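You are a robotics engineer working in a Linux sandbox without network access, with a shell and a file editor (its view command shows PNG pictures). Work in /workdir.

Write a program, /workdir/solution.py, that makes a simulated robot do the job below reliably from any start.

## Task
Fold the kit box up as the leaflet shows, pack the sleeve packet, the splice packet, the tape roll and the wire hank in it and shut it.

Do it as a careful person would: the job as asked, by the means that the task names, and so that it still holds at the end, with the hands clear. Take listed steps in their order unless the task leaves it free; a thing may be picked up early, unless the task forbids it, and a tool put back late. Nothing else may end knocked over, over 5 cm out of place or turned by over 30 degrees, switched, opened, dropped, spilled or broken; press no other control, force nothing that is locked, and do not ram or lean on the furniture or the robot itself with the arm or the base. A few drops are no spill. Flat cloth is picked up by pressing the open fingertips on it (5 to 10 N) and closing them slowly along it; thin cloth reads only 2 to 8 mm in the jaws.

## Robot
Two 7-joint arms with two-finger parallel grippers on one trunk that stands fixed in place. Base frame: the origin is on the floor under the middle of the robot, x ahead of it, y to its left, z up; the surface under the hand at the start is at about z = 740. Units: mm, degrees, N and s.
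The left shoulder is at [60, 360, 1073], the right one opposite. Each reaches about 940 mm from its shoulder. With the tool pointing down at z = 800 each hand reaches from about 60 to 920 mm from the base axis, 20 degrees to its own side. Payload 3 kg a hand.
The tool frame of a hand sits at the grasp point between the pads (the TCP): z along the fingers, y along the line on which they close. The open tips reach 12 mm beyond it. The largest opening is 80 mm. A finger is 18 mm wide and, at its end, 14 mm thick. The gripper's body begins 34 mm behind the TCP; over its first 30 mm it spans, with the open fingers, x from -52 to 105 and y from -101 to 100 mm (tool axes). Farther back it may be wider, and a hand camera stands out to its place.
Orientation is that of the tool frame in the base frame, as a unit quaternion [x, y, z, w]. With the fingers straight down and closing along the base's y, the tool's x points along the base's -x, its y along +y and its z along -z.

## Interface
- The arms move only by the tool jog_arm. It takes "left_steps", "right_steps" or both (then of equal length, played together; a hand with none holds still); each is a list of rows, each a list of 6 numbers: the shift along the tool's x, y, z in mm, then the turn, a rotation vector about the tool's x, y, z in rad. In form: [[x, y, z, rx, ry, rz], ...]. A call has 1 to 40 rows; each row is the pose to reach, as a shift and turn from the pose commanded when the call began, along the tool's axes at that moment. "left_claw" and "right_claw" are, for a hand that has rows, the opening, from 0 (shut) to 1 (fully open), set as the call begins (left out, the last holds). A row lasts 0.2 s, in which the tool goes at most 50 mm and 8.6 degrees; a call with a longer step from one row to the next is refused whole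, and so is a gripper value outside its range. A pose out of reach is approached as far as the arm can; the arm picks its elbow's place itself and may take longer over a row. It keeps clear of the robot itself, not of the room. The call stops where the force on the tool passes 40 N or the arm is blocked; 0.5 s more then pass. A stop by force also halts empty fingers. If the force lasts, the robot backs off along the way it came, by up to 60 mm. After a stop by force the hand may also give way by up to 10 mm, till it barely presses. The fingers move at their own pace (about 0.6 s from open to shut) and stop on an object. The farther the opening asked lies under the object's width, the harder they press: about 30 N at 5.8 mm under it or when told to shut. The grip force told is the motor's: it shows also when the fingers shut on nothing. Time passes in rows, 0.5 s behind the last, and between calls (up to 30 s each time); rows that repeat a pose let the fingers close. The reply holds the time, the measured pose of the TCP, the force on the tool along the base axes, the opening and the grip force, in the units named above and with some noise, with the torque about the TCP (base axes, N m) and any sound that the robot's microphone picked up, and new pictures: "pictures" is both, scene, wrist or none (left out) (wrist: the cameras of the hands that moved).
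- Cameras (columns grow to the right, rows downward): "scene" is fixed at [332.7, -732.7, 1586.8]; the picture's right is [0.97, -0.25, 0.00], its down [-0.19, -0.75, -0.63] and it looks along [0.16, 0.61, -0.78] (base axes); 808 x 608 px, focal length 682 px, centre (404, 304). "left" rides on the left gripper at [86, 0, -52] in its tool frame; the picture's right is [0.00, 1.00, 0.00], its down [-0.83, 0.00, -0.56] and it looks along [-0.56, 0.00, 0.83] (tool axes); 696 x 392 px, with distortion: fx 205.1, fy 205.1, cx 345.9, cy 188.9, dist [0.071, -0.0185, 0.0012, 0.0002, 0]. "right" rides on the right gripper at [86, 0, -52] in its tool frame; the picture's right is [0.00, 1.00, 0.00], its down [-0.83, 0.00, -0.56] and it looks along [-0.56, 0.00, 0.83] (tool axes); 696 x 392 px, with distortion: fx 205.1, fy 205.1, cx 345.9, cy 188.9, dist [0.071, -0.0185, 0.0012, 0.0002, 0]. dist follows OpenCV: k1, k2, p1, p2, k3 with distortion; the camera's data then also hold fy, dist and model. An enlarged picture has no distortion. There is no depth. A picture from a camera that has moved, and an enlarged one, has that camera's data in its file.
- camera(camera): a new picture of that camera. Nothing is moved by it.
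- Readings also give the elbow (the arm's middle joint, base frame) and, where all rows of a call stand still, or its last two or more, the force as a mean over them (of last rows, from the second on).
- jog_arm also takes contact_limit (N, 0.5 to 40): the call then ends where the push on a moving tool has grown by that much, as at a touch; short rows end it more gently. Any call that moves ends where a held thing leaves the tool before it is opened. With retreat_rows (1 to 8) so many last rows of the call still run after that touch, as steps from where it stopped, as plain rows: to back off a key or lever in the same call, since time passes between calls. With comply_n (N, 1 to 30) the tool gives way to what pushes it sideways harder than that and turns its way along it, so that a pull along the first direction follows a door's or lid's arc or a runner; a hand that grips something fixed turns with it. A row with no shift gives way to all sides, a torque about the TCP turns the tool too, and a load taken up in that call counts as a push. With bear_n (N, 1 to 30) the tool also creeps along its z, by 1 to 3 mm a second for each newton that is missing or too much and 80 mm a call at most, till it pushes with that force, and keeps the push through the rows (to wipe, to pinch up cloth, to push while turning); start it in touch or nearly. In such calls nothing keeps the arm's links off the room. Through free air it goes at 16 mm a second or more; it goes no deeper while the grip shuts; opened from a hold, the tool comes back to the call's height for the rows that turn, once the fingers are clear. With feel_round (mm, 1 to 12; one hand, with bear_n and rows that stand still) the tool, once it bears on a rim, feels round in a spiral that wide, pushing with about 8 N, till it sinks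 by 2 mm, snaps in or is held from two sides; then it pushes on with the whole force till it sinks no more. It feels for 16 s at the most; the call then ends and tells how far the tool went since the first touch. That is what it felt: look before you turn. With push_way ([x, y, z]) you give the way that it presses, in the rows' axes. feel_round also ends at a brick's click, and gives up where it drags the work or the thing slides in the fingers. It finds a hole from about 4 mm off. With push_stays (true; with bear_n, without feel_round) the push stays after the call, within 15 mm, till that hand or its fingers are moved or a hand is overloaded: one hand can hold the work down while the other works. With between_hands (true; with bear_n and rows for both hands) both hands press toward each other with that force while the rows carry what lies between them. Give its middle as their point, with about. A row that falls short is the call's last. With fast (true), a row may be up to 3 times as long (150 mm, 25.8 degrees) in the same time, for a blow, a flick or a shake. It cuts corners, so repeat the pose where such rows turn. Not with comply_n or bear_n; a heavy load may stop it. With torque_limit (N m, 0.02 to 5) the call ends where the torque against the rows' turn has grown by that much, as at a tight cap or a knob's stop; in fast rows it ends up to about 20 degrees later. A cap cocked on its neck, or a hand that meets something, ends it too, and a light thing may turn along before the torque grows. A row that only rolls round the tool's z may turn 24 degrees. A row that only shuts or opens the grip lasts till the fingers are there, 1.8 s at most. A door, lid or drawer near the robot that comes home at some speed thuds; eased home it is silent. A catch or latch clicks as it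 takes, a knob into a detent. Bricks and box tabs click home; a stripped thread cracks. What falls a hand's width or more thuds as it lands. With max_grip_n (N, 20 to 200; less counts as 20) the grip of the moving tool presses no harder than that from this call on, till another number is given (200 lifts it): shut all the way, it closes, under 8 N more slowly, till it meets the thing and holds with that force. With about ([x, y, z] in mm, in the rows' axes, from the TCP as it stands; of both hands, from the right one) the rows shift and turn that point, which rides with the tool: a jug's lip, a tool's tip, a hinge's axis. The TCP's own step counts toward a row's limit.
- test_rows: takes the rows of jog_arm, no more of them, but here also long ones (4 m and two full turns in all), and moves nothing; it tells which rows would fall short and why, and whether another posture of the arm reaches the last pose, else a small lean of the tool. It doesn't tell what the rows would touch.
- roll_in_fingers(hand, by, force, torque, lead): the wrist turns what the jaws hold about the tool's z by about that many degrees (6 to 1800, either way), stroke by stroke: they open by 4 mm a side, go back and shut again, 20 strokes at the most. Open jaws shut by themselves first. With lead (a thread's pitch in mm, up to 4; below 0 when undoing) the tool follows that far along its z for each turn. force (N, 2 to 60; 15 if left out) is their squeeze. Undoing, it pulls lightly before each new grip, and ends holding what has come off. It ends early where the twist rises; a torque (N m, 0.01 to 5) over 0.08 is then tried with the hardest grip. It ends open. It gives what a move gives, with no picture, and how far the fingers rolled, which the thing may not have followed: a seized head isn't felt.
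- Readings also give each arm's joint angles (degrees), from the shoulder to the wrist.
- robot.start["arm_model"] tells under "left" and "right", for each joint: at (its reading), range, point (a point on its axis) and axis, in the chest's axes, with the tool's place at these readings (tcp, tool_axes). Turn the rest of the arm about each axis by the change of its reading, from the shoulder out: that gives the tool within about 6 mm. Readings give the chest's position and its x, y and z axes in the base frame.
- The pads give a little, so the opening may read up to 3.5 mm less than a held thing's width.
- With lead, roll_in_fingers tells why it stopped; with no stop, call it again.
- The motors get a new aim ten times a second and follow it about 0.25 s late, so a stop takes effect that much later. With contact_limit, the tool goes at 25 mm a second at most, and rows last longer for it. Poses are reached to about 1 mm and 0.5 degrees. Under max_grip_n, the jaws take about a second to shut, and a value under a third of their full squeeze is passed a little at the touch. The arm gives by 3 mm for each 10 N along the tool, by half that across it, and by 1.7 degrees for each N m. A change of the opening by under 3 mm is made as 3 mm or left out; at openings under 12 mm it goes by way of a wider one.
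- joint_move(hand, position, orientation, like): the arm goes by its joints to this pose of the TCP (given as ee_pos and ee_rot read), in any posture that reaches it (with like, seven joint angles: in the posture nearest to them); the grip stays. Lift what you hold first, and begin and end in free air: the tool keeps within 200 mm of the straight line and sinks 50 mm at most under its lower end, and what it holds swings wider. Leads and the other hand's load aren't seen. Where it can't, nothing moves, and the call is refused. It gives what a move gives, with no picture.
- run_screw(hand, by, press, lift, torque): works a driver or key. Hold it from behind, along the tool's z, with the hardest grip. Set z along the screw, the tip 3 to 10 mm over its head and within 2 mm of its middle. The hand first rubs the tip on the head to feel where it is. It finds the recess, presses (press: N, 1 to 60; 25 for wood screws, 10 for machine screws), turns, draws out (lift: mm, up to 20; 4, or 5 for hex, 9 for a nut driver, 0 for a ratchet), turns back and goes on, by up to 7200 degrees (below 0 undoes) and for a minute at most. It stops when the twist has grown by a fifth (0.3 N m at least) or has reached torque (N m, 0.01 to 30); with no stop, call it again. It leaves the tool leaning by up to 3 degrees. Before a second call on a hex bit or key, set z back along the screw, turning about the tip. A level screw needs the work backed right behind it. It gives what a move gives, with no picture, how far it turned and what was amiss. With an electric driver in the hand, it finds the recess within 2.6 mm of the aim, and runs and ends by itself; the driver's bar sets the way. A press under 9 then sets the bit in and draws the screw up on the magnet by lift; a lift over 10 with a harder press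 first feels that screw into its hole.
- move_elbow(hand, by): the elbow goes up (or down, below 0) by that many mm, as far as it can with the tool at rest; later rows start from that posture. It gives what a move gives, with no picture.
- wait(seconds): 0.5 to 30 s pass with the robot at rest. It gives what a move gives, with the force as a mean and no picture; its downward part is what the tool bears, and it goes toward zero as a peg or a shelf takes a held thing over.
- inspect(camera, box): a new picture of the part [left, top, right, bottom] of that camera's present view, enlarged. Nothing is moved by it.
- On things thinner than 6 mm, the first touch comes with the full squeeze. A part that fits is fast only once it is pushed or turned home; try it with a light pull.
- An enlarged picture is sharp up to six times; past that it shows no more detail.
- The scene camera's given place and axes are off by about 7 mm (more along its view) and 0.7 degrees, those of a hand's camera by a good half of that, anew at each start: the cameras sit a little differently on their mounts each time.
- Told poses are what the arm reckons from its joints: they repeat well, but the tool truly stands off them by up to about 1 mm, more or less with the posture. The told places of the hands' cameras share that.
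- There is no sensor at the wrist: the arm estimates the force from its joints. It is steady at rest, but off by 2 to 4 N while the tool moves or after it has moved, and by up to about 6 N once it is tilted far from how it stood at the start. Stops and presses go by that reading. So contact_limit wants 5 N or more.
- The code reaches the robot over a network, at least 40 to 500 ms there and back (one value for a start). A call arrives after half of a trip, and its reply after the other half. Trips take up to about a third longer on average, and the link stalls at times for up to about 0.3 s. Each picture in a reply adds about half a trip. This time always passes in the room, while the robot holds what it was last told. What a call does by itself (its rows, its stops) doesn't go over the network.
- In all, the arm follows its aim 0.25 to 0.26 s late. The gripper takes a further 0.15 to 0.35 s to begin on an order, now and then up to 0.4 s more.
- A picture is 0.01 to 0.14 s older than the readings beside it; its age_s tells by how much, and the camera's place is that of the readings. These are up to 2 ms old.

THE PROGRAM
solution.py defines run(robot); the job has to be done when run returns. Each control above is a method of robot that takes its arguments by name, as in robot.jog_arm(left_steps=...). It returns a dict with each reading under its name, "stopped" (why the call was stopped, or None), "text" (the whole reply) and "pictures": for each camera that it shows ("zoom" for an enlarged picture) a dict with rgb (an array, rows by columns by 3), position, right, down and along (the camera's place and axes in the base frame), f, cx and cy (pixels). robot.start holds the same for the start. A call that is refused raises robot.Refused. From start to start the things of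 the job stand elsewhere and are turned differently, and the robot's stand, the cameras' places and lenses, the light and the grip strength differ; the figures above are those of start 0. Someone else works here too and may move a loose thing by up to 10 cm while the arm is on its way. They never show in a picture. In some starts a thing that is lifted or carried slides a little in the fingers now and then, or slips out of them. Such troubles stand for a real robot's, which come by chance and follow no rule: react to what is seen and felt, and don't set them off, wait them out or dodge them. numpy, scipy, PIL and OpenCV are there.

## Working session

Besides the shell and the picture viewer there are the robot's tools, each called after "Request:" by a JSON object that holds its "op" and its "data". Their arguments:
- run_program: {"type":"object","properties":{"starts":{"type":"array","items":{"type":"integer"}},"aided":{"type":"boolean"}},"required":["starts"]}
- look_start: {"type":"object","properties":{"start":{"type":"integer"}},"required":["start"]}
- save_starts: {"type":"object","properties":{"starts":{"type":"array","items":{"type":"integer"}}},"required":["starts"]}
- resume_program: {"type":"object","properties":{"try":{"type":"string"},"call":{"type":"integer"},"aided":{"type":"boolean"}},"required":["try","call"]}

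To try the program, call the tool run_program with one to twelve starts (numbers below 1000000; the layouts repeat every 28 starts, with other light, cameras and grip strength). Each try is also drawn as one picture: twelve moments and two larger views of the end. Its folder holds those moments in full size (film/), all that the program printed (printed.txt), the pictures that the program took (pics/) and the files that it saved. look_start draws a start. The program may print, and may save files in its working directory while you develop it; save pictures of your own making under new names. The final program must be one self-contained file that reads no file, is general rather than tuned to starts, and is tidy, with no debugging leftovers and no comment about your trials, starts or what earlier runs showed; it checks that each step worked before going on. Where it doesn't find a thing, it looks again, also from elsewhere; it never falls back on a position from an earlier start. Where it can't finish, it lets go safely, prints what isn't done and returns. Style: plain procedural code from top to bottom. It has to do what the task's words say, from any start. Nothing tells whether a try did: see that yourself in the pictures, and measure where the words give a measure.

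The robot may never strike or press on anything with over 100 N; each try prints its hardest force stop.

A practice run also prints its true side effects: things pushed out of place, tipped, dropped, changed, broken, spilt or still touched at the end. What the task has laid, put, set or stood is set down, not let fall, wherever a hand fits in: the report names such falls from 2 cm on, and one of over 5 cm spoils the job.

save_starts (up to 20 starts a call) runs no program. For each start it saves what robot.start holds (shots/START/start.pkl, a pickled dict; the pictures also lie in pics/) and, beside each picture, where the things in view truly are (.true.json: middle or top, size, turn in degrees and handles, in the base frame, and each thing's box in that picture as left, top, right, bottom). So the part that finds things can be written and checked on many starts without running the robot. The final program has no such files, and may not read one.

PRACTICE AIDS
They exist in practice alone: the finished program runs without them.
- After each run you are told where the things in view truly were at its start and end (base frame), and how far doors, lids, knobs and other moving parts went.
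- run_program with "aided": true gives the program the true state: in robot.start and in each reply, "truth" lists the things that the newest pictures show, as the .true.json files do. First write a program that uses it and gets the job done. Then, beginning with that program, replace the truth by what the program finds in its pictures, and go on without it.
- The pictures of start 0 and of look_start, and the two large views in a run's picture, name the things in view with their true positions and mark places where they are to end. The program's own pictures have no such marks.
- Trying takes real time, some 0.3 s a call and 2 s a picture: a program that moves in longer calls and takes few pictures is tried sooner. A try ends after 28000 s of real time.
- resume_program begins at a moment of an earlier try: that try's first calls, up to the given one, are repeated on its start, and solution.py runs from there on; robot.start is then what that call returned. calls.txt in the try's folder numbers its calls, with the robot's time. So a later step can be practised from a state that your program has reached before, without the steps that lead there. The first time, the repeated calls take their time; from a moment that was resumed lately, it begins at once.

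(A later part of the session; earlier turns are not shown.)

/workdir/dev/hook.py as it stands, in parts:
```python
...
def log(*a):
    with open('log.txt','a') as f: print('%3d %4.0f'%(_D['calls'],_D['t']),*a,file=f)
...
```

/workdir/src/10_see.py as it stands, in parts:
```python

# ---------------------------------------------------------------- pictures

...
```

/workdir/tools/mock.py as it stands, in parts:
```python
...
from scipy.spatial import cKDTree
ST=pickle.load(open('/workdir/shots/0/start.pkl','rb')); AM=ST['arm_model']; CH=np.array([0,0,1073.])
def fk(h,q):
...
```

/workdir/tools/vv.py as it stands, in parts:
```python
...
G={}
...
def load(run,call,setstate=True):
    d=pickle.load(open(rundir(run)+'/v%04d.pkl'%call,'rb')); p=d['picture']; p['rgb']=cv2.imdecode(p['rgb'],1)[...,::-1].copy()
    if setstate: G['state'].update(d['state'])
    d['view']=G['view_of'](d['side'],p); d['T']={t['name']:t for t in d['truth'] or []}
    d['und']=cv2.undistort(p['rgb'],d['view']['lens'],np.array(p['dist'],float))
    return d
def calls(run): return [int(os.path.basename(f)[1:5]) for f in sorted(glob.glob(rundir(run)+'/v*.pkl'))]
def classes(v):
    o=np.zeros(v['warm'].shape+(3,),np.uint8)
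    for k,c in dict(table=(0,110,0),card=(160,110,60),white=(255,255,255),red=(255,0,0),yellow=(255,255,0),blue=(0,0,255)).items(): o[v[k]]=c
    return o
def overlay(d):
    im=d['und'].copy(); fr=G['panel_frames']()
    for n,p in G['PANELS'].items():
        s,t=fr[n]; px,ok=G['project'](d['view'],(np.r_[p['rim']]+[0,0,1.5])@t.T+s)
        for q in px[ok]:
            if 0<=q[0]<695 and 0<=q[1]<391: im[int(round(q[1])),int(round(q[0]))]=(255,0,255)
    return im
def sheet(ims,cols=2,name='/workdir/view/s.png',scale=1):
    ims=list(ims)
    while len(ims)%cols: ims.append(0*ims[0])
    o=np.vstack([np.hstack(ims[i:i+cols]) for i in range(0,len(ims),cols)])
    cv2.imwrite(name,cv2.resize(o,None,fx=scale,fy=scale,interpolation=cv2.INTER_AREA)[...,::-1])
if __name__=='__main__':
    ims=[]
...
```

Request:
{"op": "run_program", "data": {"starts": [61,37,48,50], "aided": true}}

```text
start 61: the program ran to its end; ended at 53 s after 38 calls; force stops 0; side effects: none; picture: runs/062_start61/film.png
truly, at the start (base frame, mm): kit box middle [563.0, -153.0, 741.0], turned 3.0 degrees; sleeve packet middle [869.0, -411.0, 750.0], turned -21.0 degrees; kit box inside top [563.0, -152.0, 743.0], turned 3.0 degrees; splice packet middle [721.0, -553.0, 750.0], turned 56.0 degrees; tape roll middle [724.0, 359.0, 749.0], turned -77.0 degrees; wire hank middle [831.0, 207.0, 750.0], turned -71.0 degrees; kit box lid middle [549.0, 88.0, 741.0], turned to 0.0 degrees (shut 90.0, open 0.0); kit box inner wall middle [573.0, -336.0, 741.0], turned to -0.0 degrees (shut 90.0, open 0.0); kit box lid flap middle [543.0, 201.0, 741.0], turned to 0.0 degrees (shut 90.0, open 0.0); kit box wall top middle [571.0, -306.0, 741.0], turned to -0.0 degrees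 (shut 90.0, open 0.0); kit box left lid wing middle [442.0, 85.0, 741.0], turned to 0.0 degrees (shut 90.0, open 0.0); kit box right lid wing middle [657.0, 97.0, 741.0], turned to 0.0 degrees (shut 90.0, open 0.0); kit box front wall middle [569.0, -276.0, 741.0], turned to -0.0 degrees (shut 90.0, open 0.0); kit box back wall middle [556.0, -30.0, 741.0], turned to -0.0 degrees (shut 90.0, open 0.0); kit box left front ear middle [452.0, -282.0, 741.0], turned to -0.0 degrees (shut 90.0, open 0.0); kit box left back ear middle [438.0, -37.0, 741.0], turned to 0.0 degrees (shut 90.0, open 0.0)
truly, at the end (base frame, mm): kit box middle [561.0, -81.0, 742.0], turned 0.0 degrees; sleeve packet middle [869.0, -411.0, 750.0], turned -21.0 degrees; kit box inside top [561.0, -79.0, 743.0], turned 0.0 degrees; splice packet middle [721.0, -553.0, 750.0], turned 56.0 degrees; tape roll middle [724.0, 359.0, 749.0], turned -77.0 degrees; wire hank middle [831.0, 207.0, 750.0], turned -71.0 degrees; kit box lid flap middle [562.0, 274.0, 742.0], turned to 0.1 degrees (shut 90.0, open 0.0); kit box inner wall middle [560.0, -264.0, 743.0], turned to 0.2 degrees (shut 90.0, open 0.0); kit box wall top middle [560.0, -234.0, 742.0], turned to 0.4 degrees (shut 90.0, open 0.0)
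truly, parts that move: kit box lid turns from 90 (shut) to 0 (open) degrees: 0 at the start, 0 to 0.7 on the way, 0 at the end; kit box inner wall turns from 90 (shut) to 0 (open) degrees: -0 at the start, -0 to 0.2 on the way, 0.2 at the end; kit box lid flap turns from 90 (shut) to 0 (open) degrees: 0 at the start, 0 to 0.1 on the way, 0.1 at the end; kit box wall top turns from 90 (shut) to 0 (open) degrees: -0 at the start, -0 to 0.4 on the way, 0.4 at the end; kit box left lid wing turns from 90 (shut) to 0 (open) degrees: 0 at the start, 0 to 0 on the way, -0 at the end; kit box right lid wing turns from 90 (shut) to 0 (open) degrees: 0 at the start, 0 to 0 on the way, 0 at the end; kit box front wall turns from 90 (shut) to 0 (open) degrees: -0 at the start, -0 to 1.3 on the way, 0.7 at the end; kit box back wall turns from 90 (shut) to 0 (open) degrees: -0 at the start, -0 to -0 on the way, -0 at the end
Stopped, as the blank, the table or the leaflet was not found. Not done: laying the blank out, raising the side walls, turning the ears in, locking the front wall, folding the back wall, the wings and the flap, packing the things, shutting the lid.

start 37: the program ran to its end; ended at 1228 s after 515 calls; force stops 0; side effects: none; picture: runs/062_start37/film.png
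truly, at the start (base frame, mm): kit box middle [514.0, -173.0, 741.0], turned 13.0 degrees; sleeve packet middle [757.0, -417.0, 750.0], turned 9.0 degrees; kit box inside top [513.0, -171.0, 743.0], turned 13.0 degrees; splice packet middle [689.0, -102.0, 750.0], turned -91.0 degrees; tape roll middle [550.0, 339.0, 749.0], turned -76.0 degrees; wire hank middle [432.0, 272.0, 750.0], turned -15.0 degrees; kit box wall top middle [547.0, -322.0, 741.0], turned to 0.0 degrees (shut 90.0, open 0.0); kit box front wall middle [541.0, -293.0, 741.0], turned to -0.0 degrees (shut 90.0, open 0.0); kit box inner wall middle [554.0, -351.0, 741.0], turned to 0.0 degrees (shut 90.0, open 0.0); kit box left front ear middle [425.0, -318.0, 741.0], turned to -0.0 degrees (shut 90.0, open 0.0); kit box right lid wing middle [565.0, 90.0, 741.0], turned to 0.0 degrees (shut 90.0, open 0.0); kit box left side middle [398.0, -199.0, 741.0], turned to 0.0 degrees (shut 90.0, open 0.0); kit box right front ear middle [656.0, -266.0, 741.0], turned to 0.0 degrees (shut 90.0, open 0.0); kit box lid flap middle [436.0, 173.0, 741.0], turned to 0.0 degrees (shut 90.0, open 0.0); kit box lid middle [461.0, 63.0, 741.0], turned to 0.0 degrees (shut 90.0, open 0.0); kit box right back ear middle [602.0, -27.0, 741.0], turned to 0.0 degrees (shut 90.0, open 0.0)
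truly, at the end (base frame, mm): kit box middle [534.0, -80.0, 741.0], turned 1.0 degrees; sleeve packet middle [542.0, -117.0, 753.0], turned 1.0 degrees; kit box inside top [534.0, -78.0, 743.0], turned 1.0 degrees; splice packet middle [489.0, -65.0, 753.0], turned -1.0 degrees; tape roll middle [582.0, -64.0, 752.0], turned -75.0 degrees; wire hank middle [545.0, -12.0, 753.0], turned 1.0 degrees; kit box lid flap middle [534.0, 10.0, 974.0], turned to 58.8 degrees (shut 90.0, open 0.0); kit box lid middle [533.0, 40.0, 874.0], turned to 45.8 degrees (shut 90.0, open 0.0); kit box right lid wing middle [621.0, 20.0, 875.0], turned to 89.2 degrees (shut 90.0, open 0.0); kit box wall top middle [535.0, -173.0, 794.0], turned to 91.5 degrees (shut 90.0, open 0.0); kit box left lid wing middle [447.0, 18.0, 875.0], turned to 90.2 degrees (shut 90.0, open 0.0); kit box front wall middle [535.0, -177.0, 768.0], turned to 89.5 degrees (shut 90.0, open 0.0); kit box inner wall middle [535.0, -170.0, 768.0], turned to 87.7 degrees (shut 90.0, open 0.0); kit box right side middle [626.0, -79.0, 768.0], turned to 89.4 degrees (shut 90.0, open 0.0); kit box left side middle [443.0, -81.0, 768.0], turned to 89.4 degrees (shut 90.0, open 0.0); kit box back wall middle [533.0, 34.0, 762.0], turned to 50.6 degrees (shut 90.0, open 0.0)
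truly, parts that move: kit box wall top turns from 90 (shut) to 0 (open) degrees: 0 at the start, -0.1 to 97.6 on the way, 91.5 at the end; kit box front wall turns from 90 (shut) to 0 (open) degrees: -0 at the start, -0.7 to 92 on the way, 89.5 at the end; kit box inner wall turns from 90 (shut) to 0 (open) degrees: 0 at the start, -0.4 to 110.9 on the way, 87.7 at the end; kit box left front ear turns from 90 (shut) to 0 (open) degrees: -0 at the start, -13.3 to 151.4 on the way, 89.6 at the end; kit box right lid wing turns from 90 (shut) to 0 (open) degrees: 0 at the start, -0.1 to 152 on the way, 89.2 at the end; kit box left side turns from 90 (shut) to 0 (open) degrees: 0 at the start, 0 to 142.4 on the way, 89.4 at the end; kit box right front ear turns from 90 (shut) to 0 (open) degrees: 0 at the start, -4.7 to 147.8 on the way, 89.6 at the end; kit box lid flap turns from 90 (shut) to 0 (open) degrees: 0 at the start, -16.9 to 100.4 on the way, 58.8 at the end
Stopped, as the box does not look as it should. Not done: shutting the lid.

start 48: the program ran to its end; ended at 1131 s after 583 calls; force stops 0; side effects: none; picture: runs/062_start48/film.png
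truly, at the start (base frame, mm): kit box middle [681.0, -63.0, 741.0], turned 12.0 degrees; sleeve packet middle [571.0, -461.0, 750.0], turned 78.0 degrees; kit box inside top [680.0, -61.0, 743.0], turned 12.0 degrees; splice packet middle [763.0, -356.0, 750.0], turned -166.0 degrees; tape roll middle [863.0, 342.0, 749.0], turned -163.0 degrees; wire hank middle [621.0, 385.0, 750.0], turned 170.0 degrees; kit box left lid wing middle [525.0, 155.0, 741.0], turned to 0.0 degrees (shut 90.0, open 0.0); kit box lid middle [632.0, 173.0, 741.0], turned to 0.0 degrees (shut 90.0, open 0.0); kit box lid flap middle [609.0, 284.0, 741.0], turned to 0.0 degrees (shut 90.0, open 0.0); kit box left front ear middle [590.0, -207.0, 741.0], turned to -0.0 degrees (shut 90.0, open 0.0); kit box left back ear middle [540.0, 33.0, 741.0], turned to 0.0 degrees (shut 90.0, open 0.0); kit box back wall middle [656.0, 58.0, 741.0], turned to -0.0 degrees (shut 90.0, open 0.0); kit box inner wall middle [718.0, -242.0, 741.0], turned to -0.0 degrees (shut 90.0, open 0.0); kit box right lid wing middle [737.0, 198.0, 741.0], turned to 0.0 degrees (shut 90.0, open 0.0); kit box wall top middle [712.0, -213.0, 741.0], turned to -0.0 degrees (shut 90.0, open 0.0); kit box front wall middle [706.0, -184.0, 741.0], turned to -0.0 degrees (shut 90.0, open 0.0)
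truly, at the end (base frame, mm): kit box wall top middle [610.0, -171.0, 795.0], turned to 89.6 degrees (shut 90.0, open 0.0); kit box front wall middle [610.0, -175.0, 768.0], turned to 89.5 degrees (shut 90.0, open 0.0); kit box inner wall middle [610.0, -168.0, 768.0], turned to 89.6 degrees (shut 90.0, open 0.0); kit box back wall middle [608.0, 20.0, 768.0], turned to 87.7 degrees (shut 90.0, open 0.0); kit box lid middle [609.0, -71.0, 791.0], turned to 94.2 degrees (shut 90.0, open 0.0); kit box left lid wing middle [521.0, -75.0, 770.0], turned to 88.8 degrees (shut 90.0, open 0.0); kit box left side middle [517.0, -79.0, 768.0], turned to 89.6 degrees (shut 90.0, open 0.0); kit box right lid wing middle [696.0, -72.0, 770.0], turned to 88.1 degrees (shut 90.0, open 0.0); kit box right side middle [700.0, -77.0, 768.0], turned to 89.6 degrees (shut 90.0, open 0.0); leaflet middle [969.0, -59.0, 873.0], turned -88.0 degrees
truly, parts that move: kit box left lid wing turns from 90 (shut) to 0 (open) degrees: 0 at the start, 0 to 153.4 on the way, 88.8 at the end; kit box lid turns from 90 (shut) to 0 (open) degrees: 0 at the start, -3.6 to 94.2 on the way, 94.2 at the end; kit box lid flap turns from 90 (shut) to 0 (open) degrees: 0 at the start, -15.7 to 100.3 on the way, 85.6 at the end; kit box left front ear turns from 90 (shut) to 0 (open) degrees: -0 at the start, -11.4 to 152.3 on the way, 89.6 at the end; kit box left back ear turns from 90 (shut) to 0 (open) degrees: 0 at the start, -11.6 to 151.5 on the way, 89.5 at the end; kit box back wall turns from 90 (shut) to 0 (open) degrees: -0 at the start, -1.1 to 88.1 on the way, 87.7 at the end; kit box inner wall turns from 90 (shut) to 0 (open) degrees: -0 at the start, -0.1 to 109.5 on the way, 89.6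 at the end; kit box right lid wing turns from 90 (shut) to 0 (open) degrees: 0 at the start, 0 to 151.7 on the way, 88.1 at the end
The kit box is folded, packed and shut.

start 50: the program ran to its end; ended at 678 s after 376 calls; force stops 0; side effects: none; picture: runs/062_start50/film.png
truly, at the start (base frame, mm): kit box middle [568.0, -83.0, 741.0], turned -4.0 degrees; sleeve packet middle [850.0, -406.0, 750.0], turned 152.0 degrees; kit box inside top [568.0, -81.0, 743.0], turned -4.0 degrees; splice packet middle [564.0, -400.0, 750.0], turned 131.0 degrees; tape roll middle [735.0, 342.0, 749.0], turned 98.0 degrees; wire hank middle [493.0, 312.0, 750.0], turned 74.0 degrees; kit box inner wall middle [557.0, -265.0, 741.0], turned to 0.0 degrees (shut 90.0, open 0.0); kit box left front ear middle [443.0, -198.0, 741.0], turned to -0.0 degrees (shut 90.0, open 0.0); kit box wall top middle [559.0, -236.0, 741.0], turned to -0.0 degrees (shut 90.0, open 0.0); kit box lid middle [583.0, 158.0, 741.0], turned to 0.0 degrees (shut 90.0, open 0.0); kit box right lid wing middle [691.0, 155.0, 741.0], turned to 0.0 degrees (shut 90.0, open 0.0); kit box front wall middle [561.0, -206.0, 741.0], turned to -0.0 degrees (shut 90.0, open 0.0); kit box lid flap middle [590.0, 271.0, 741.0], turned to 0.0 degrees (shut 90.0, open 0.0); kit box back wall middle [576.0, 40.0, 741.0], turned to -0.0 degrees (shut 90.0, open 0.0); kit box right back ear middle [694.0, 32.0, 741.0], turned to 0.0 degrees (shut 90.0, open 0.0); kit box left lid wing middle [476.0, 168.0, 741.0], turned to 0.0 degrees (shut 90.0, open 0.0)
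truly, at the end (base frame, mm): kit box middle [609.0, -80.0, 741.0], turned 0.0 degrees; sleeve packet middle [850.0, -406.0, 750.0], turned 152.0 degrees; kit box inside top [609.0, -79.0, 743.0], turned 0.0 degrees; splice packet middle [564.0, -400.0, 750.0], turned 131.0 degrees; tape roll middle [767.0, 382.0, 749.0], turned 98.0 degrees; wire hank middle [529.0, 481.0, 750.0], turned 0.0 degrees; kit box lid flap middle [610.0, 243.0, 865.0], turned to -0.1 degrees (shut 90.0, open 0.0); kit box lid middle [610.0, 143.0, 811.0], turned to -1.4 degrees (shut 90.0, open 0.0); kit box wall top middle [609.0, -174.0, 795.0], turned to 78.5 degrees (shut 90.0, open 0.0); kit box left lid wing middle [502.0, 146.0, 813.0], turned to 1.3 degrees (shut 90.0, open 0.0); kit box right lid wing middle [718.0, 146.0, 813.0], turned to 1.3 degrees (shut 90.0, open 0.0); kit box front wall middle [609.0, -177.0, 768.0], turned to 89.6 degrees (shut 90.0, open 0.0); kit box inner wall middle [609.0, -170.0, 770.0], turned to 100.6 degrees (shut 90.0, open 0.0); kit box right side middle [701.0, -81.0, 768.0], turned to 89.0 degrees (shut 90.0, open 0.0); kit box left side middle [517.0, -80.0, 768.0], turned to 89.0 degrees (shut 90.0, open 0.0); kit box back wall middle [609.0, 39.0, 755.0], turned to 29.6 degrees (shut 90.0, open 0.0)
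truly, parts that move: kit box inner wall turns from 90 (shut) to 0 (open) degrees: 0 at the start, 0 to 114 on the way, 100.6 at the end; kit box left front ear turns from 90 (shut) to 0 (open) degrees: -0 at the start, -11.7 to 150.8 on the way, 89.6 at the end; kit box wall top turns from 90 (shut) to 0 (open) degrees: -0 at the start, -0 to 85.5 on the way, 78.5 at the end; kit box lid turns from 90 (shut) to 0 (open) degrees: 0 at the start, -1.6 to 10.7 on the way, -1.4 at the end; kit box right lid wing turns from 90 (shut) to 0 (open) degrees: 0 at the start, 0 to 2.6 on the way, 1.3 at the end; kit box front wall turns from 90 (shut) to 0 (open) degrees: -0 at the start, -1.7 to 92.7 on the way, 89.6 at the end; kit box lid flap turns from 90 (shut) to 0 (open) degrees: 0 at the start, -2.3 to 0 on the way, -0.1 at the end; kit box back wall turns from 90 (shut) to 0 (open) degrees: -0 at the start, -0.5 to 29.6 on the way, 29.6 at the end
Stopped, as the wings and the flap do not stay folded. Not done: folding the back wall, the wings and the flap, packing the things, shutting the lid.
```

```bash
cd /workdir; python tools/sm.py 062
```

```text
062_start37 [514 -169 13] edge 355.0 ends [-670 575] leaf [795 -105 -5]; pick tap; put_ tap; pick spl; put_ spl; pick wir; put_ wir; carr ; cal [531.8, -80.3, 0.4]; #68; l:Ls=7 Rs=1; l:Ls=13 Rs=7; ls:Ls=47; ls:Rs=47; bs:Rs=82 Rf=-1; bs:Ls=85; #185; te:Rf=87; te:Lf=89; te:Rb=88; te:Lb=89; #250; lf:F=14 T=6; rf:Rs=89 Rf=90 F=89 T=90 I=72; <286 SOUND heard: click, click>; st:I=88; gt:w9.5 Ls=89 I=89; #300; rb:; tw:Rw=57; tw:Lw=57 Fl=-6; ff:Fl=59; bw:Rw=89; bw:Lw=90; #398; pick tap; pack tap; pick spl; pack spl; pick sle; pack sle; pick wir; pack wir; #471; pl:T=92 I=88 B=24; cl:B=51 L=46; 
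  !!512 look ('the box does not look as it should')  |f [-0.4 -169.9 359.2] F[0 0 -1] w79.7 |b [0.5 300.4 360.7] F[0 0 -2] w79.7
  
062_start48 [677 -71 12] edge 450.0 ends [-630 615] leaf [870 -65 2] d[4 8 0]; pick wird[4 8 0]; put_ wird[4 8 0]; carr ; cal [608.8, -82.3, 0.0]; #42; l:Ls=7 Rs=1; l:Ls=14 Rs=6; ls:Ls=46; ls:Rs=45; bs:Rs=81 Rf=-1 Rb=-1; bs:Ls=84 F=-0; #164; te:Rf=87; te:Lf=90; te:Rb=87; te:Lb=89; 
  !!236 twist_ear -1 1 1 ('the left jaws do not hold what they should')  |f [0.2 -175.3 4.9] F[-6 1 18] w79.1 |b [-67.4 130.8 33.8] F[-1 2 -1] w0.0
  ; 
  !!250 twist_ear -1 1 2 ('the left jaws do not hold what they should')  |f [0.3 -174.6 5.0] F[-7 2 21] w79.1 |b [-68.7 132.2 34.3] F[1 1 -1] w0.0
  ; 
  !!263 twist_ear -1 1 3 ('the left jaws do not hold what they should')  |f [0.0 -174.7 5.1] F[-6 2 18] w79.4 |b [-69.5 131.4 34.1] F[-1 2 -3] w0.0
  ; #269; lf:F=13 T=8; <300 STOP row 6 (right hand): the held thing left the tool; t>; rf:Ls=89 Rs=89 Rf=90 F=89 T=90 I=72; <309 SOUND heard: click, click>; st:I=89; gt:w9.7 I=90; #324; rb:; <338 SHORT left row 19 (row 19: the arm is stretched; short by 16.0 mm >; tw:Rw=56; tw:L=-3 Lw=56 Fl=-4; ff:I=89 Fl=59; bw:Rw=88; bw:Lw=90; #424; pick tap; put_ tap; pack tap; pick tap; pack tap; pick spl; pack spl; pick sle; pack sle; pick wir; pack wir; #516; pl:B=26; cl:B=50 L=45; (551 look back w:48 lid:48 flap:48 n294 2.6%); gt:w9.7; t:Rb=90 B=88 L=94 Fl=86; #583 DONE t1130
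062_start50 [571 -83 -3] edge 455.0 ends [-625 630] leaf [880 5 9]; pick tap; put_ tap; pick wir; put_ wir; carr ; cal [607.6, -80.1, 0.3]; #60; l:Ls=7 Rs=1; l:Ls=13 Rs=6; ls:Ls=47; ls:Rs=45; bs:Rs=80 Rf=-1 Rb=-1; bs:Ls=84; #182; te:Rf=87; te:Lf=89; te:Rb=87; te:Lb=89; #247; lf:F=18 T=2 I=1; <276 STOP row 2 (right hand): the held thing left the tool; t>; rf:Rs=87 Rf=90 F=89 T=65 I=103; <285 SOUND heard: click, click>; st:T=86 I=94; gt:w9.6 Rs=89 I=95; #297; rb:T=84 I=96; <311 SHORT left row 19 (row 19: the arm is stretched; short by 18.0 mm >; <312 SHORT left row 3 (row 3: the arm is stretched; short by 16.0 mm an>; 
  !!312 twist_wing 1 ('the left arm does not reach its pose')  |f [0.5 -95.0 34.0] F[2 -2 8] w9.6 |b [124.9 292.9 123.1] F[-1 -1 1] w70.0
  ; <314 SHORT left row 5 (row 5: the arm is stretched; short by 13.0 mm an>; <316 SHORT left row 5 (row 5: the arm is stretched; short by 14.0 mm an>; <317 SHORT left row 5 (row 5: the arm is stretched; short by 13.0 mm an>; gt:w9.5 I=98; <329 SHORT left row 19 (row 19: the arm is stretched; short by 19.0 mm >; <330 SHORT left row 2 (row 2: the arm is stretched; short by 8.0 mm and>; 
  !!330 twist_wing 1 ('the left arm does not reach its pose') L=-1  |f [1.0 -94.8 34.2] F[-1 1 9] w9.5 |b [125.9 302.4 120.4] F[0 -1 0] w70.0
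  ; <332 SHORT left row 5 (row 5: the arm is stretched; short by 12.0 mm an>; <334 SHORT left row 5 (row 5: the arm is stretched; short by 13.0 mm an>; <335 SHORT left row 5 (row 5: the arm is stretched; short by 14.0 mm an>; gt:w9.5 I=99; <347 SHORT left row 19 (row 19: the arm is stretched; short by 18.0 mm >; <348 SHORT left row 3 (row 3: the arm is stretched; short by 8.0 mm and>; 
  !!348 twist_wing 1 ('the left arm does not reach its pose')  |f [-0.7 -94.8 33.4] F[1 1 7] w9.5 |b [120.8 289.8 111.7] F[0 -1 0] w70.0
  ; <350 SHORT left row 5 (row 5: the arm is stretched; short by 9.0 mm and>; <352 SHORT left row 5 (row 5: the arm is stretched; short by 9.0 mm and>; <353 SHORT left row 5 (row 5: the arm is stretched; short by 9.0 mm and>; gt:w9.3 I=100; <365 SHORT left row 18 (row 18: the arm is stretched; short by 3.0 mm a>; 
  !!365 twist_wing 1 ('the left arm does not reach its pose')  |f [-0.3 -94.6 33.0] F[2 0 6] w9.5 |b [137.5 327.6 130.1] F[0 -1 1] w70.0
  ; <367 SHORT left row 5 (row 5: the arm is stretched; short by 9.0 mm and>; <369 SHORT left row 5 (row 5: the arm is stretched; short by 13.0 mm an>; <370 SHORT left row 5 (row 5: the arm is stretched; short by 13.0 mm an>; 
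  !!373 shape_lid ('the wings and the flap do not stay folded')  |f [0.2 -168.6 300.4] F[0 1 -1] w79.8 |b [-1.3 300.8 299.2] F[-1 1 0] w80.0
  
062_start61 [561 -157 3] edge 405.0 ends [-730 830] leaf [780 -100 -8]; carr ; 
  !!35 survey ('the blank, the table or the leaflet was not found')  |f [-62.5 -375.9 320.8] F[2 1 2] w79.9 |b [-94.8 542.1 319.3] F[0 3 0] w79.9
  
```

```bash
cd /workdir
cd tools && python - <<'E'
from vv import *
print(calls('062_start61'))
for cs in ((2,3,5,6),(16,17),(19,20,22,23)):
    try:
        D=[load('062_start61',c) for c in cs]; V=[d['view'] for d in D]
        ev=G['from_above'](V,'card')-G['from_above'](V,'table')
        shape=G['stencil']([p['corners'] for p in G['PANELS'].values()],G['rot']('z',0),84)
        print(cs,G['best_spot'](ev,2*shape-cv2.dilate(shape,np.ones((9,9)))),G['find_blank'](V),G['state']['model']['place'].round(),G['find_edge'](V),G['find_leaflet'](V))
    except Exception as e: print(e)
ims=[]
for r,c in (('062_start61',16),('062_start61',17)):
    d=load(r,c); ims+=[d['und'],classes(d['view'])]
sheet(ims)
E
```

```text
[2, 3, 5, 6, 16, 17, 19, 20, 22, 23, 25, 26, 28, 29, 31, 32, 34, 35]
(2, 3, 5, 6) (0.536598265171051, np.float64(550.0), np.float64(-155.0)) True [ 561. -157.    3.] True True
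(16, 17) (0.381102591753006, np.float64(560.0), np.float64(-85.0)) False [555. -85.  -2.] True True
(19, 20, 22, 23) (0.4274231791496277, np.float64(555.0), np.float64(-80.0)) False [550. -85.  -2.] True True
```

View /workdir/view/s.png

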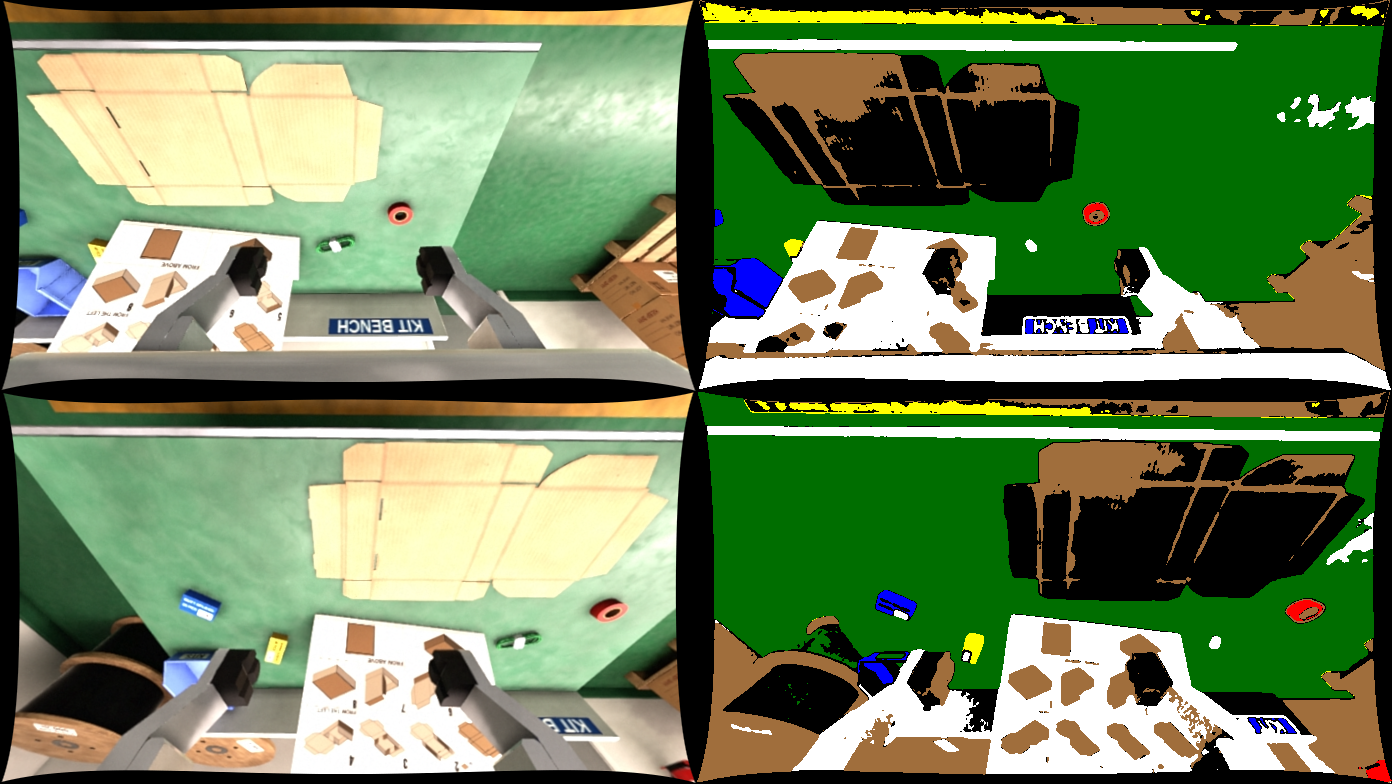

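Request:
{"op": "save_starts", "data": {"starts": [61,100,101,102,103,104,105,106,107,108,109,110,111,112,113,114,115,116,117,118]}}

```text
shots/61: start.pkl, pics/000_scene.true.json, pics/000_right.true.json, pics/000_left.true.json
shots/100: start.pkl, pics/000_scene.true.json, pics/000_right.true.json, pics/000_left.true.json
shots/101: start.pkl, pics/000_scene.true.json, pics/000_right.true.json, pics/000_left.true.json
shots/102: start.pkl, pics/000_scene.true.json, pics/000_right.true.json, pics/000_left.true.json
shots/103: start.pkl, pics/000_scene.true.json, pics/000_right.true.json, pics/000_left.true.json
shots/104: start.pkl, pics/000_scene.true.json, pics/000_right.true.json, pics/000_left.true.json
shots/105: start.pkl, pics/000_scene.true.json, pics/000_right.true.json, pics/000_left.true.json
shots/106: start.pkl, pics/000_scene.true.json, pics/000_right.true.json, pics/000_left.true.json
shots/107: start.pkl, pics/000_scene.true.json, pics/000_right.true.json, pics/000_left.true.json
shots/108: start.pkl, pics/000_scene.true.json, pics/000_right.true.json, pics/000_left.true.json
shots/109: start.pkl, pics/000_scene.true.json, pics/000_right.true.json, pics/000_left.true.json
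shots/110: start.pkl, pics/000_scene.true.json, pics/000_right.true.json, pics/000_left.true.json
shots/111: start.pkl, pics/000_scene.true.json, pics/000_right.true.json, pics/000_left.true.json
shots/112: start.pkl, pics/000_scene.true.json, pics/000_right.true.json, pics/000_left.true.json
shots/113: start.pkl, pics/000_scene.true.json, pics/000_right.true.json, pics/000_left.true.json
shots/114: start.pkl, pics/000_scene.true.json, pics/000_right.true.json, pics/000_left.true.json
shots/115: start.pkl, pics/000_scene.true.json, pics/000_right.true.json, pics/000_left.true.json
shots/116: start.pkl, pics/000_scene.true.json, pics/000_right.true.json, pics/000_left.true.json
shots/117: start.pkl, pics/000_scene.true.json, pics/000_right.true.json, pics/000_left.true.json
shots/118: start.pkl, pics/000_scene.true.json, pics/000_right.true.json, pics/000_left.true.json
```

```bash
cd /workdir; ls shots/61 shots/61/pics; ls shots | wc -l
```

```text
shots/61:
pics
start.pkl

shots/61/pics:
000_left.json
000_left.png
000_left.true.json
000_right.json
000_right.png
000_right.true.json
000_scene.json
000_scene.png
000_scene.true.json
48
```

Request:
{"op": "save_starts", "data": {"starts": [119,120,121,122,123,124,125,126,127,128,129,130,131,132,133,134,135,136,137,138]}}

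```text
shots/119: start.pkl, pics/000_scene.true.json, pics/000_right.true.json, pics/000_left.true.json
shots/120: start.pkl, pics/000_scene.true.json, pics/000_right.true.json, pics/000_left.true.json
shots/121: start.pkl, pics/000_scene.true.json, pics/000_right.true.json, pics/000_left.true.json
shots/122: start.pkl, pics/000_scene.true.json, pics/000_right.true.json, pics/000_left.true.json
shots/123: start.pkl, pics/000_scene.true.json, pics/000_right.true.json, pics/000_left.true.json
shots/124: start.pkl, pics/000_scene.true.json, pics/000_right.true.json, pics/000_left.true.json
shots/125: start.pkl, pics/000_scene.true.json, pics/000_right.true.json, pics/000_left.true.json
shots/126: start.pkl, pics/000_scene.true.json, pics/000_right.true.json, pics/000_left.true.json
shots/127: start.pkl, pics/000_scene.true.json, pics/000_right.true.json, pics/000_left.true.json
shots/128: start.pkl, pics/000_scene.true.json, pics/000_right.true.json, pics/000_left.true.json
shots/129: start.pkl, pics/000_scene.true.json, pics/000_right.true.json, pics/000_left.true.json
shots/130: start.pkl, pics/000_scene.true.json, pics/000_right.true.json, pics/000_left.true.json
shots/131: start.pkl, pics/000_scene.true.json, pics/000_right.true.json, pics/000_left.true.json
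shots/132: start.pkl, pics/000_scene.true.json, pics/000_right.true.json, pics/000_left.true.json
shots/133: start.pkl, pics/000_scene.true.json, pics/000_right.true.json, pics/000_left.true.json
shots/134: start.pkl, pics/000_scene.true.json, pics/000_right.true.json, pics/000_left.true.json
shots/135: start.pkl, pics/000_scene.true.json, pics/000_right.true.json, pics/000_left.true.json
shots/136: start.pkl, pics/000_scene.true.json, pics/000_right.true.json, pics/000_left.true.json
shots/137: start.pkl, pics/000_scene.true.json, pics/000_right.true.json, pics/000_left.true.json
shots/138: start.pkl, pics/000_scene.true.json, pics/000_right.true.json, pics/000_left.true.json
```

Request:
{"op": "save_starts", "data": {"starts": [139,140,141,142,143,144,145,146,147,148,149,150,151,152,153,154,155,156,157,158]}}

```text
shots/139: start.pkl, pics/000_scene.true.json, pics/000_right.true.json, pics/000_left.true.json
shots/140: start.pkl, pics/000_scene.true.json, pics/000_right.true.json, pics/000_left.true.json
shots/141: start.pkl, pics/000_scene.true.json, pics/000_right.true.json, pics/000_left.true.json
shots/142: start.pkl, pics/000_scene.true.json, pics/000_right.true.json, pics/000_left.true.json
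shots/143: start.pkl, pics/000_scene.true.json, pics/000_right.true.json, pics/000_left.true.json
shots/144: start.pkl, pics/000_scene.true.json, pics/000_right.true.json, pics/000_left.true.json
shots/145: start.pkl, pics/000_scene.true.json, pics/000_right.true.json, pics/000_left.true.json
shots/146: start.pkl, pics/000_scene.true.json, pics/000_right.true.json, pics/000_left.true.json
shots/147: start.pkl, pics/000_scene.true.json, pics/000_right.true.json, pics/000_left.true.json
shots/148: start.pkl, pics/000_scene.true.json, pics/000_right.true.json, pics/000_left.true.json
shots/149: start.pkl, pics/000_scene.true.json, pics/000_right.true.json, pics/000_left.true.json
shots/150: start.pkl, pics/000_scene.true.json, pics/000_right.true.json, pics/000_left.true.json
shots/151: start.pkl, pics/000_scene.true.json, pics/000_right.true.json, pics/000_left.true.json
shots/152: start.pkl, pics/000_scene.true.json, pics/000_right.true.json, pics/000_left.true.json
shots/153: start.pkl, pics/000_scene.true.json, pics/000_right.true.json, pics/000_left.true.json
shots/154: start.pkl, pics/000_scene.true.json, pics/000_right.true.json, pics/000_left.true.json
shots/155: start.pkl, pics/000_scene.true.json, pics/000_right.true.json, pics/000_left.true.json
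shots/156: start.pkl, pics/000_scene.true.json, pics/000_right.true.json, pics/000_left.true.json
shots/157: start.pkl, pics/000_scene.true.json, pics/000_right.true.json, pics/000_left.true.json
shots/158: start.pkl, pics/000_scene.true.json, pics/000_right.true.json, pics/000_left.true.json
```

```bash
cd /workdir/tools && cat > light.py <<'E'
"""colour classes against the true blank in all saved starts"""
from vv import *
import json
def starts():
    for n in sorted(int(x) for x in os.listdir('/workdir/shots')):
        s=pickle.load(open('/workdir/shots/%d/start.pkl'%n,'rb')); T={}
        for c in('scene','left','right'):
            j=json.load(open('/workdir/shots/%d/pics/000_%s.true.json'%(n,c)))
            T.update({t['name']:t for t in (j if isinstance(j,list) else j['things'])})
        t=T['kit box']; yaw=G['wrap'](t['yaw']); G['state'].update(mirror=1 if abs(yaw)<90 else -1,things={},edge=200,model={'place':np.array([*t['centre'][:2],G['wrap'](yaw,180)]),'left':np.zeros(7),'right':np.zeros(7)})
        G['expect'](dict.fromkeys(G['PANELS'],0))
        for side in('left','right'):
            p=s['pictures'][side]; v=G['view_of'](side,p); yield n,side,v,cv2.undistort(p['rgb'],v['lens'],np.array(p['dist'],float)),T
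if __name__=='__main__':
    R=[]
    for n,side,v,im,T in starts():
        sh=G['shadow'](v,G['panel_frames']()); ok=np.zeros(sh.shape,bool); ok[20:235,20:-20]=1
        m=(cv2.erode(sh,np.ones((11,11)))>0)&ok; ring=G['grown'](sh,25)&~G['grown'](sh,13)&ok
        if m.sum()>500: R.append((round(v['card'][m].mean(),2),n,side[0],np.median(im[m],0).astype(int).tolist(),np.percentile(im[m],98,axis=0).astype(int).tolist(),round(v['table'][ring].mean(),2),np.median(im[ring],0).astype(int).tolist(),round(v['table'][m].mean(),3),round(v['white'][m].mean(),2),round(v['yellow'][m].mean(),2)))
    f=lambda r:str(r).replace('np.float64','').replace(',','')
    print(len(R)); print('\n'.join(map(f,sorted(R)[:8]))); print('brightest'); print('\n'.join(map(f,sorted(R,key=lambda r:-r[3][1])[:12]))); print('darkest'); print('\n'.join(map(f,sorted(R,key=lambda r:r[3][1])[:3])))
    print('table'); print('\n'.join(map(f,sorted(R,key=lambda r:r[5])[:3])))
E
python light.py
```

```text
176
((0.0) 149 'l' [191 203 173] [201 216 192] (0.93) [93 154 128] (0.112) (0.05) (0.0))
((0.41) 61 'r' [255 245 183] [255 255 205] (0.96) [179 214 173] (0.0) (0.0) (0.0))
((0.59) 61 'l' [255 237 176] [255 255 205] (1.0) [139 186 142] (0.0) (0.0) (0.0))
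((0.99) 9 'r' [205 175 134] [225 200 159] (0.94) [106 147 119] (0.001) (0.0) (0.0))
((0.99) 25 'r' [197 175 142] [210 189 158] (1.0) [111 153 141] (0.0) (0.0) (0.0))
((0.99) 27 'r' [222 198 149] [232 210 164] (0.84) [130 165 130] (0.004) (0.0) (0.0))
((0.99) 105 'l' [218 200 173] [231 214 188] (1.0) [101 155 131] (0.0) (0.0) (0.0))
((0.99) 106 'r' [168 136 104] [189 157 124] (0.9) [80 108 91] (0.007) (0.0) (0.0))
brightest
((0.41) 61 'r' [255 245 183] [255 255 205] (0.96) [179 214 173] (0.0) (0.0) (0.0))
((0.59) 61 'l' [255 237 176] [255 255 205] (1.0) [139 186 142] (0.0) (0.0) (0.0))
((0.99) 146 'l' [254 218 179] [255 239 202] (0.93) [124 170 140] (0.0) (0.0) (0.0))
((1.0) 117 'r' [251 216 170] [255 235 192] (1.0) [156 193 161] (0.0) (0.0) (0.0))
((1.0) 105 'r' [232 209 177] [241 219 189] (0.95) [131 179 155] (0.0) (0.0) (0.0))
((1.0) 20 'r' [241 208 171] [250 219 184] (0.98) [132 170 145] (0.0) (0.0) (0.0))
((1.0) 27 'l' [240 208 165] [249 219 179] (1.0) [119 160 128] (0.0) (0.0) (0.0))
((1.0) 117 'l' [243 208 167] [255 232 194] (0.87) [123 165 134] (0.0) (0.0) (0.0))
((1.0) 20 'l' [239 204 164] [248 214 176] (0.99) [133 170 142] (0.0) (0.0) (0.0))
((0.99) 129 'l' [219 204 168] [229 216 185] (1.0) [99 153 126] (0.0) (0.0) (0.0))
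((0.0) 149 'l' [191 203 173] [201 216 192] (0.93) [93 154 128] (0.112) (0.05) (0.0))
((1.0) 154 'l' [237 201 159] [252 219 178] (0.9) [102 149 117] (0.0) (0.0) (0.0))
darkest
((1.0) 19 'l' [119 91 62] [130 101 70] (1.0) [42 64 45] (0.0) (0.0) (0.0))
((1.0) 19 'r' [123 95 65] [136 108 76] (1.0) [50 73 56] (0.0) (0.0) (0.0))
((1.0) 109 'l' [126 105 77] [147 126 97] (1.0) [54 85 67] (0.0) (0.0) (0.0))
table
((1.0) 111 'l' [217 185 143] [229 199 160] (0.69) [114 141 107] (0.0) (0.0) (0.0))
((1.0) 150 'r' [217 176 121] [228 189 135] (0.74) [108 140 103] (0.0) (0.0) (0.0))
((1.0) 2 'r' [183 140 97] [204 163 116] (0.78) [92 114 89] (0.0) (0.0) (0.0))
```

```bash
cd /workdir/tools && python - <<'E'
from light import *
ims=[];R=[]
for n,side,v,im,T in starts():
    if (n,side) in((149,'left'),(149,'right'),(129,'left'),(2,'right')): ims+=[im]
    sh=G['shadow'](v,G['panel_frames']()); ok=np.zeros(sh.shape,bool); ok[20:235,20:-20]=1
    m=(cv2.erode(sh,np.ones((11,11)))>0)&ok; ring=G['grown'](sh,25)&~G['grown'](sh,13)&ok&v['table']
    ab=lambda c:np.log((c[[0,2]]+8.)/(c[1]+8.))
    R.append([n,*ab(np.median(im[m],0)),*ab(np.median(im[ring],0)),*ab(np.median(im[v['table']],0)),*ab(np.median(im[358:378,150:550].reshape(-1,3),0))])
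R=np.array(R); np.set_printoptions(precision=2,suppress=True,linewidth=150)
print('card a b, ring a b, table a b, hand a b'); print(np.percentile(R[:,1:],[0,2,10,50,90,100],axis=0)); print(R[np.argsort(R[:,1])[:8]])
sheet(ims,scale=.75)
E
```

```text
card a b, ring a b, table a b, hand a b
[[-0.06 -0.36 -0.59 -0.43 -0.47 -0.36 -0.13 -0.24]
 [ 0.08 -0.35 -0.41 -0.3  -0.43 -0.33 -0.05 -0.16]
 [ 0.13 -0.33 -0.36 -0.26 -0.41 -0.29 -0.02 -0.12]
 [ 0.18 -0.26 -0.29 -0.21 -0.35 -0.24  0.05 -0.07]
 [ 0.23 -0.2  -0.21 -0.14 -0.29 -0.18  0.11 -0.01]
 [ 0.28 -0.14 -0.13 -0.08 -0.22 -0.11  0.25  0.06]]
[[149.    -0.06  -0.15  -0.47  -0.17  -0.4   -0.12  -0.13  -0.09]
 [ 61.     0.04  -0.28  -0.17  -0.21  -0.31  -0.28   0.1   -0.09]
 [129.     0.07  -0.19  -0.41  -0.18  -0.35  -0.15  -0.    -0.03]
 [ 61.     0.07  -0.29  -0.28  -0.26  -0.27  -0.26   0.02  -0.07]
 [133.     0.08  -0.18  -0.26  -0.1   -0.42  -0.19  -0.04   0.06]
 [105.     0.08  -0.14  -0.4   -0.16  -0.4   -0.16  -0.02  -0.06]
 [157.     0.09  -0.17  -0.36  -0.11  -0.43  -0.15  -0.01  -0.01]
 [157.     0.09  -0.15  -0.35  -0.12  -0.33  -0.11  -0.03   0.01]]
```

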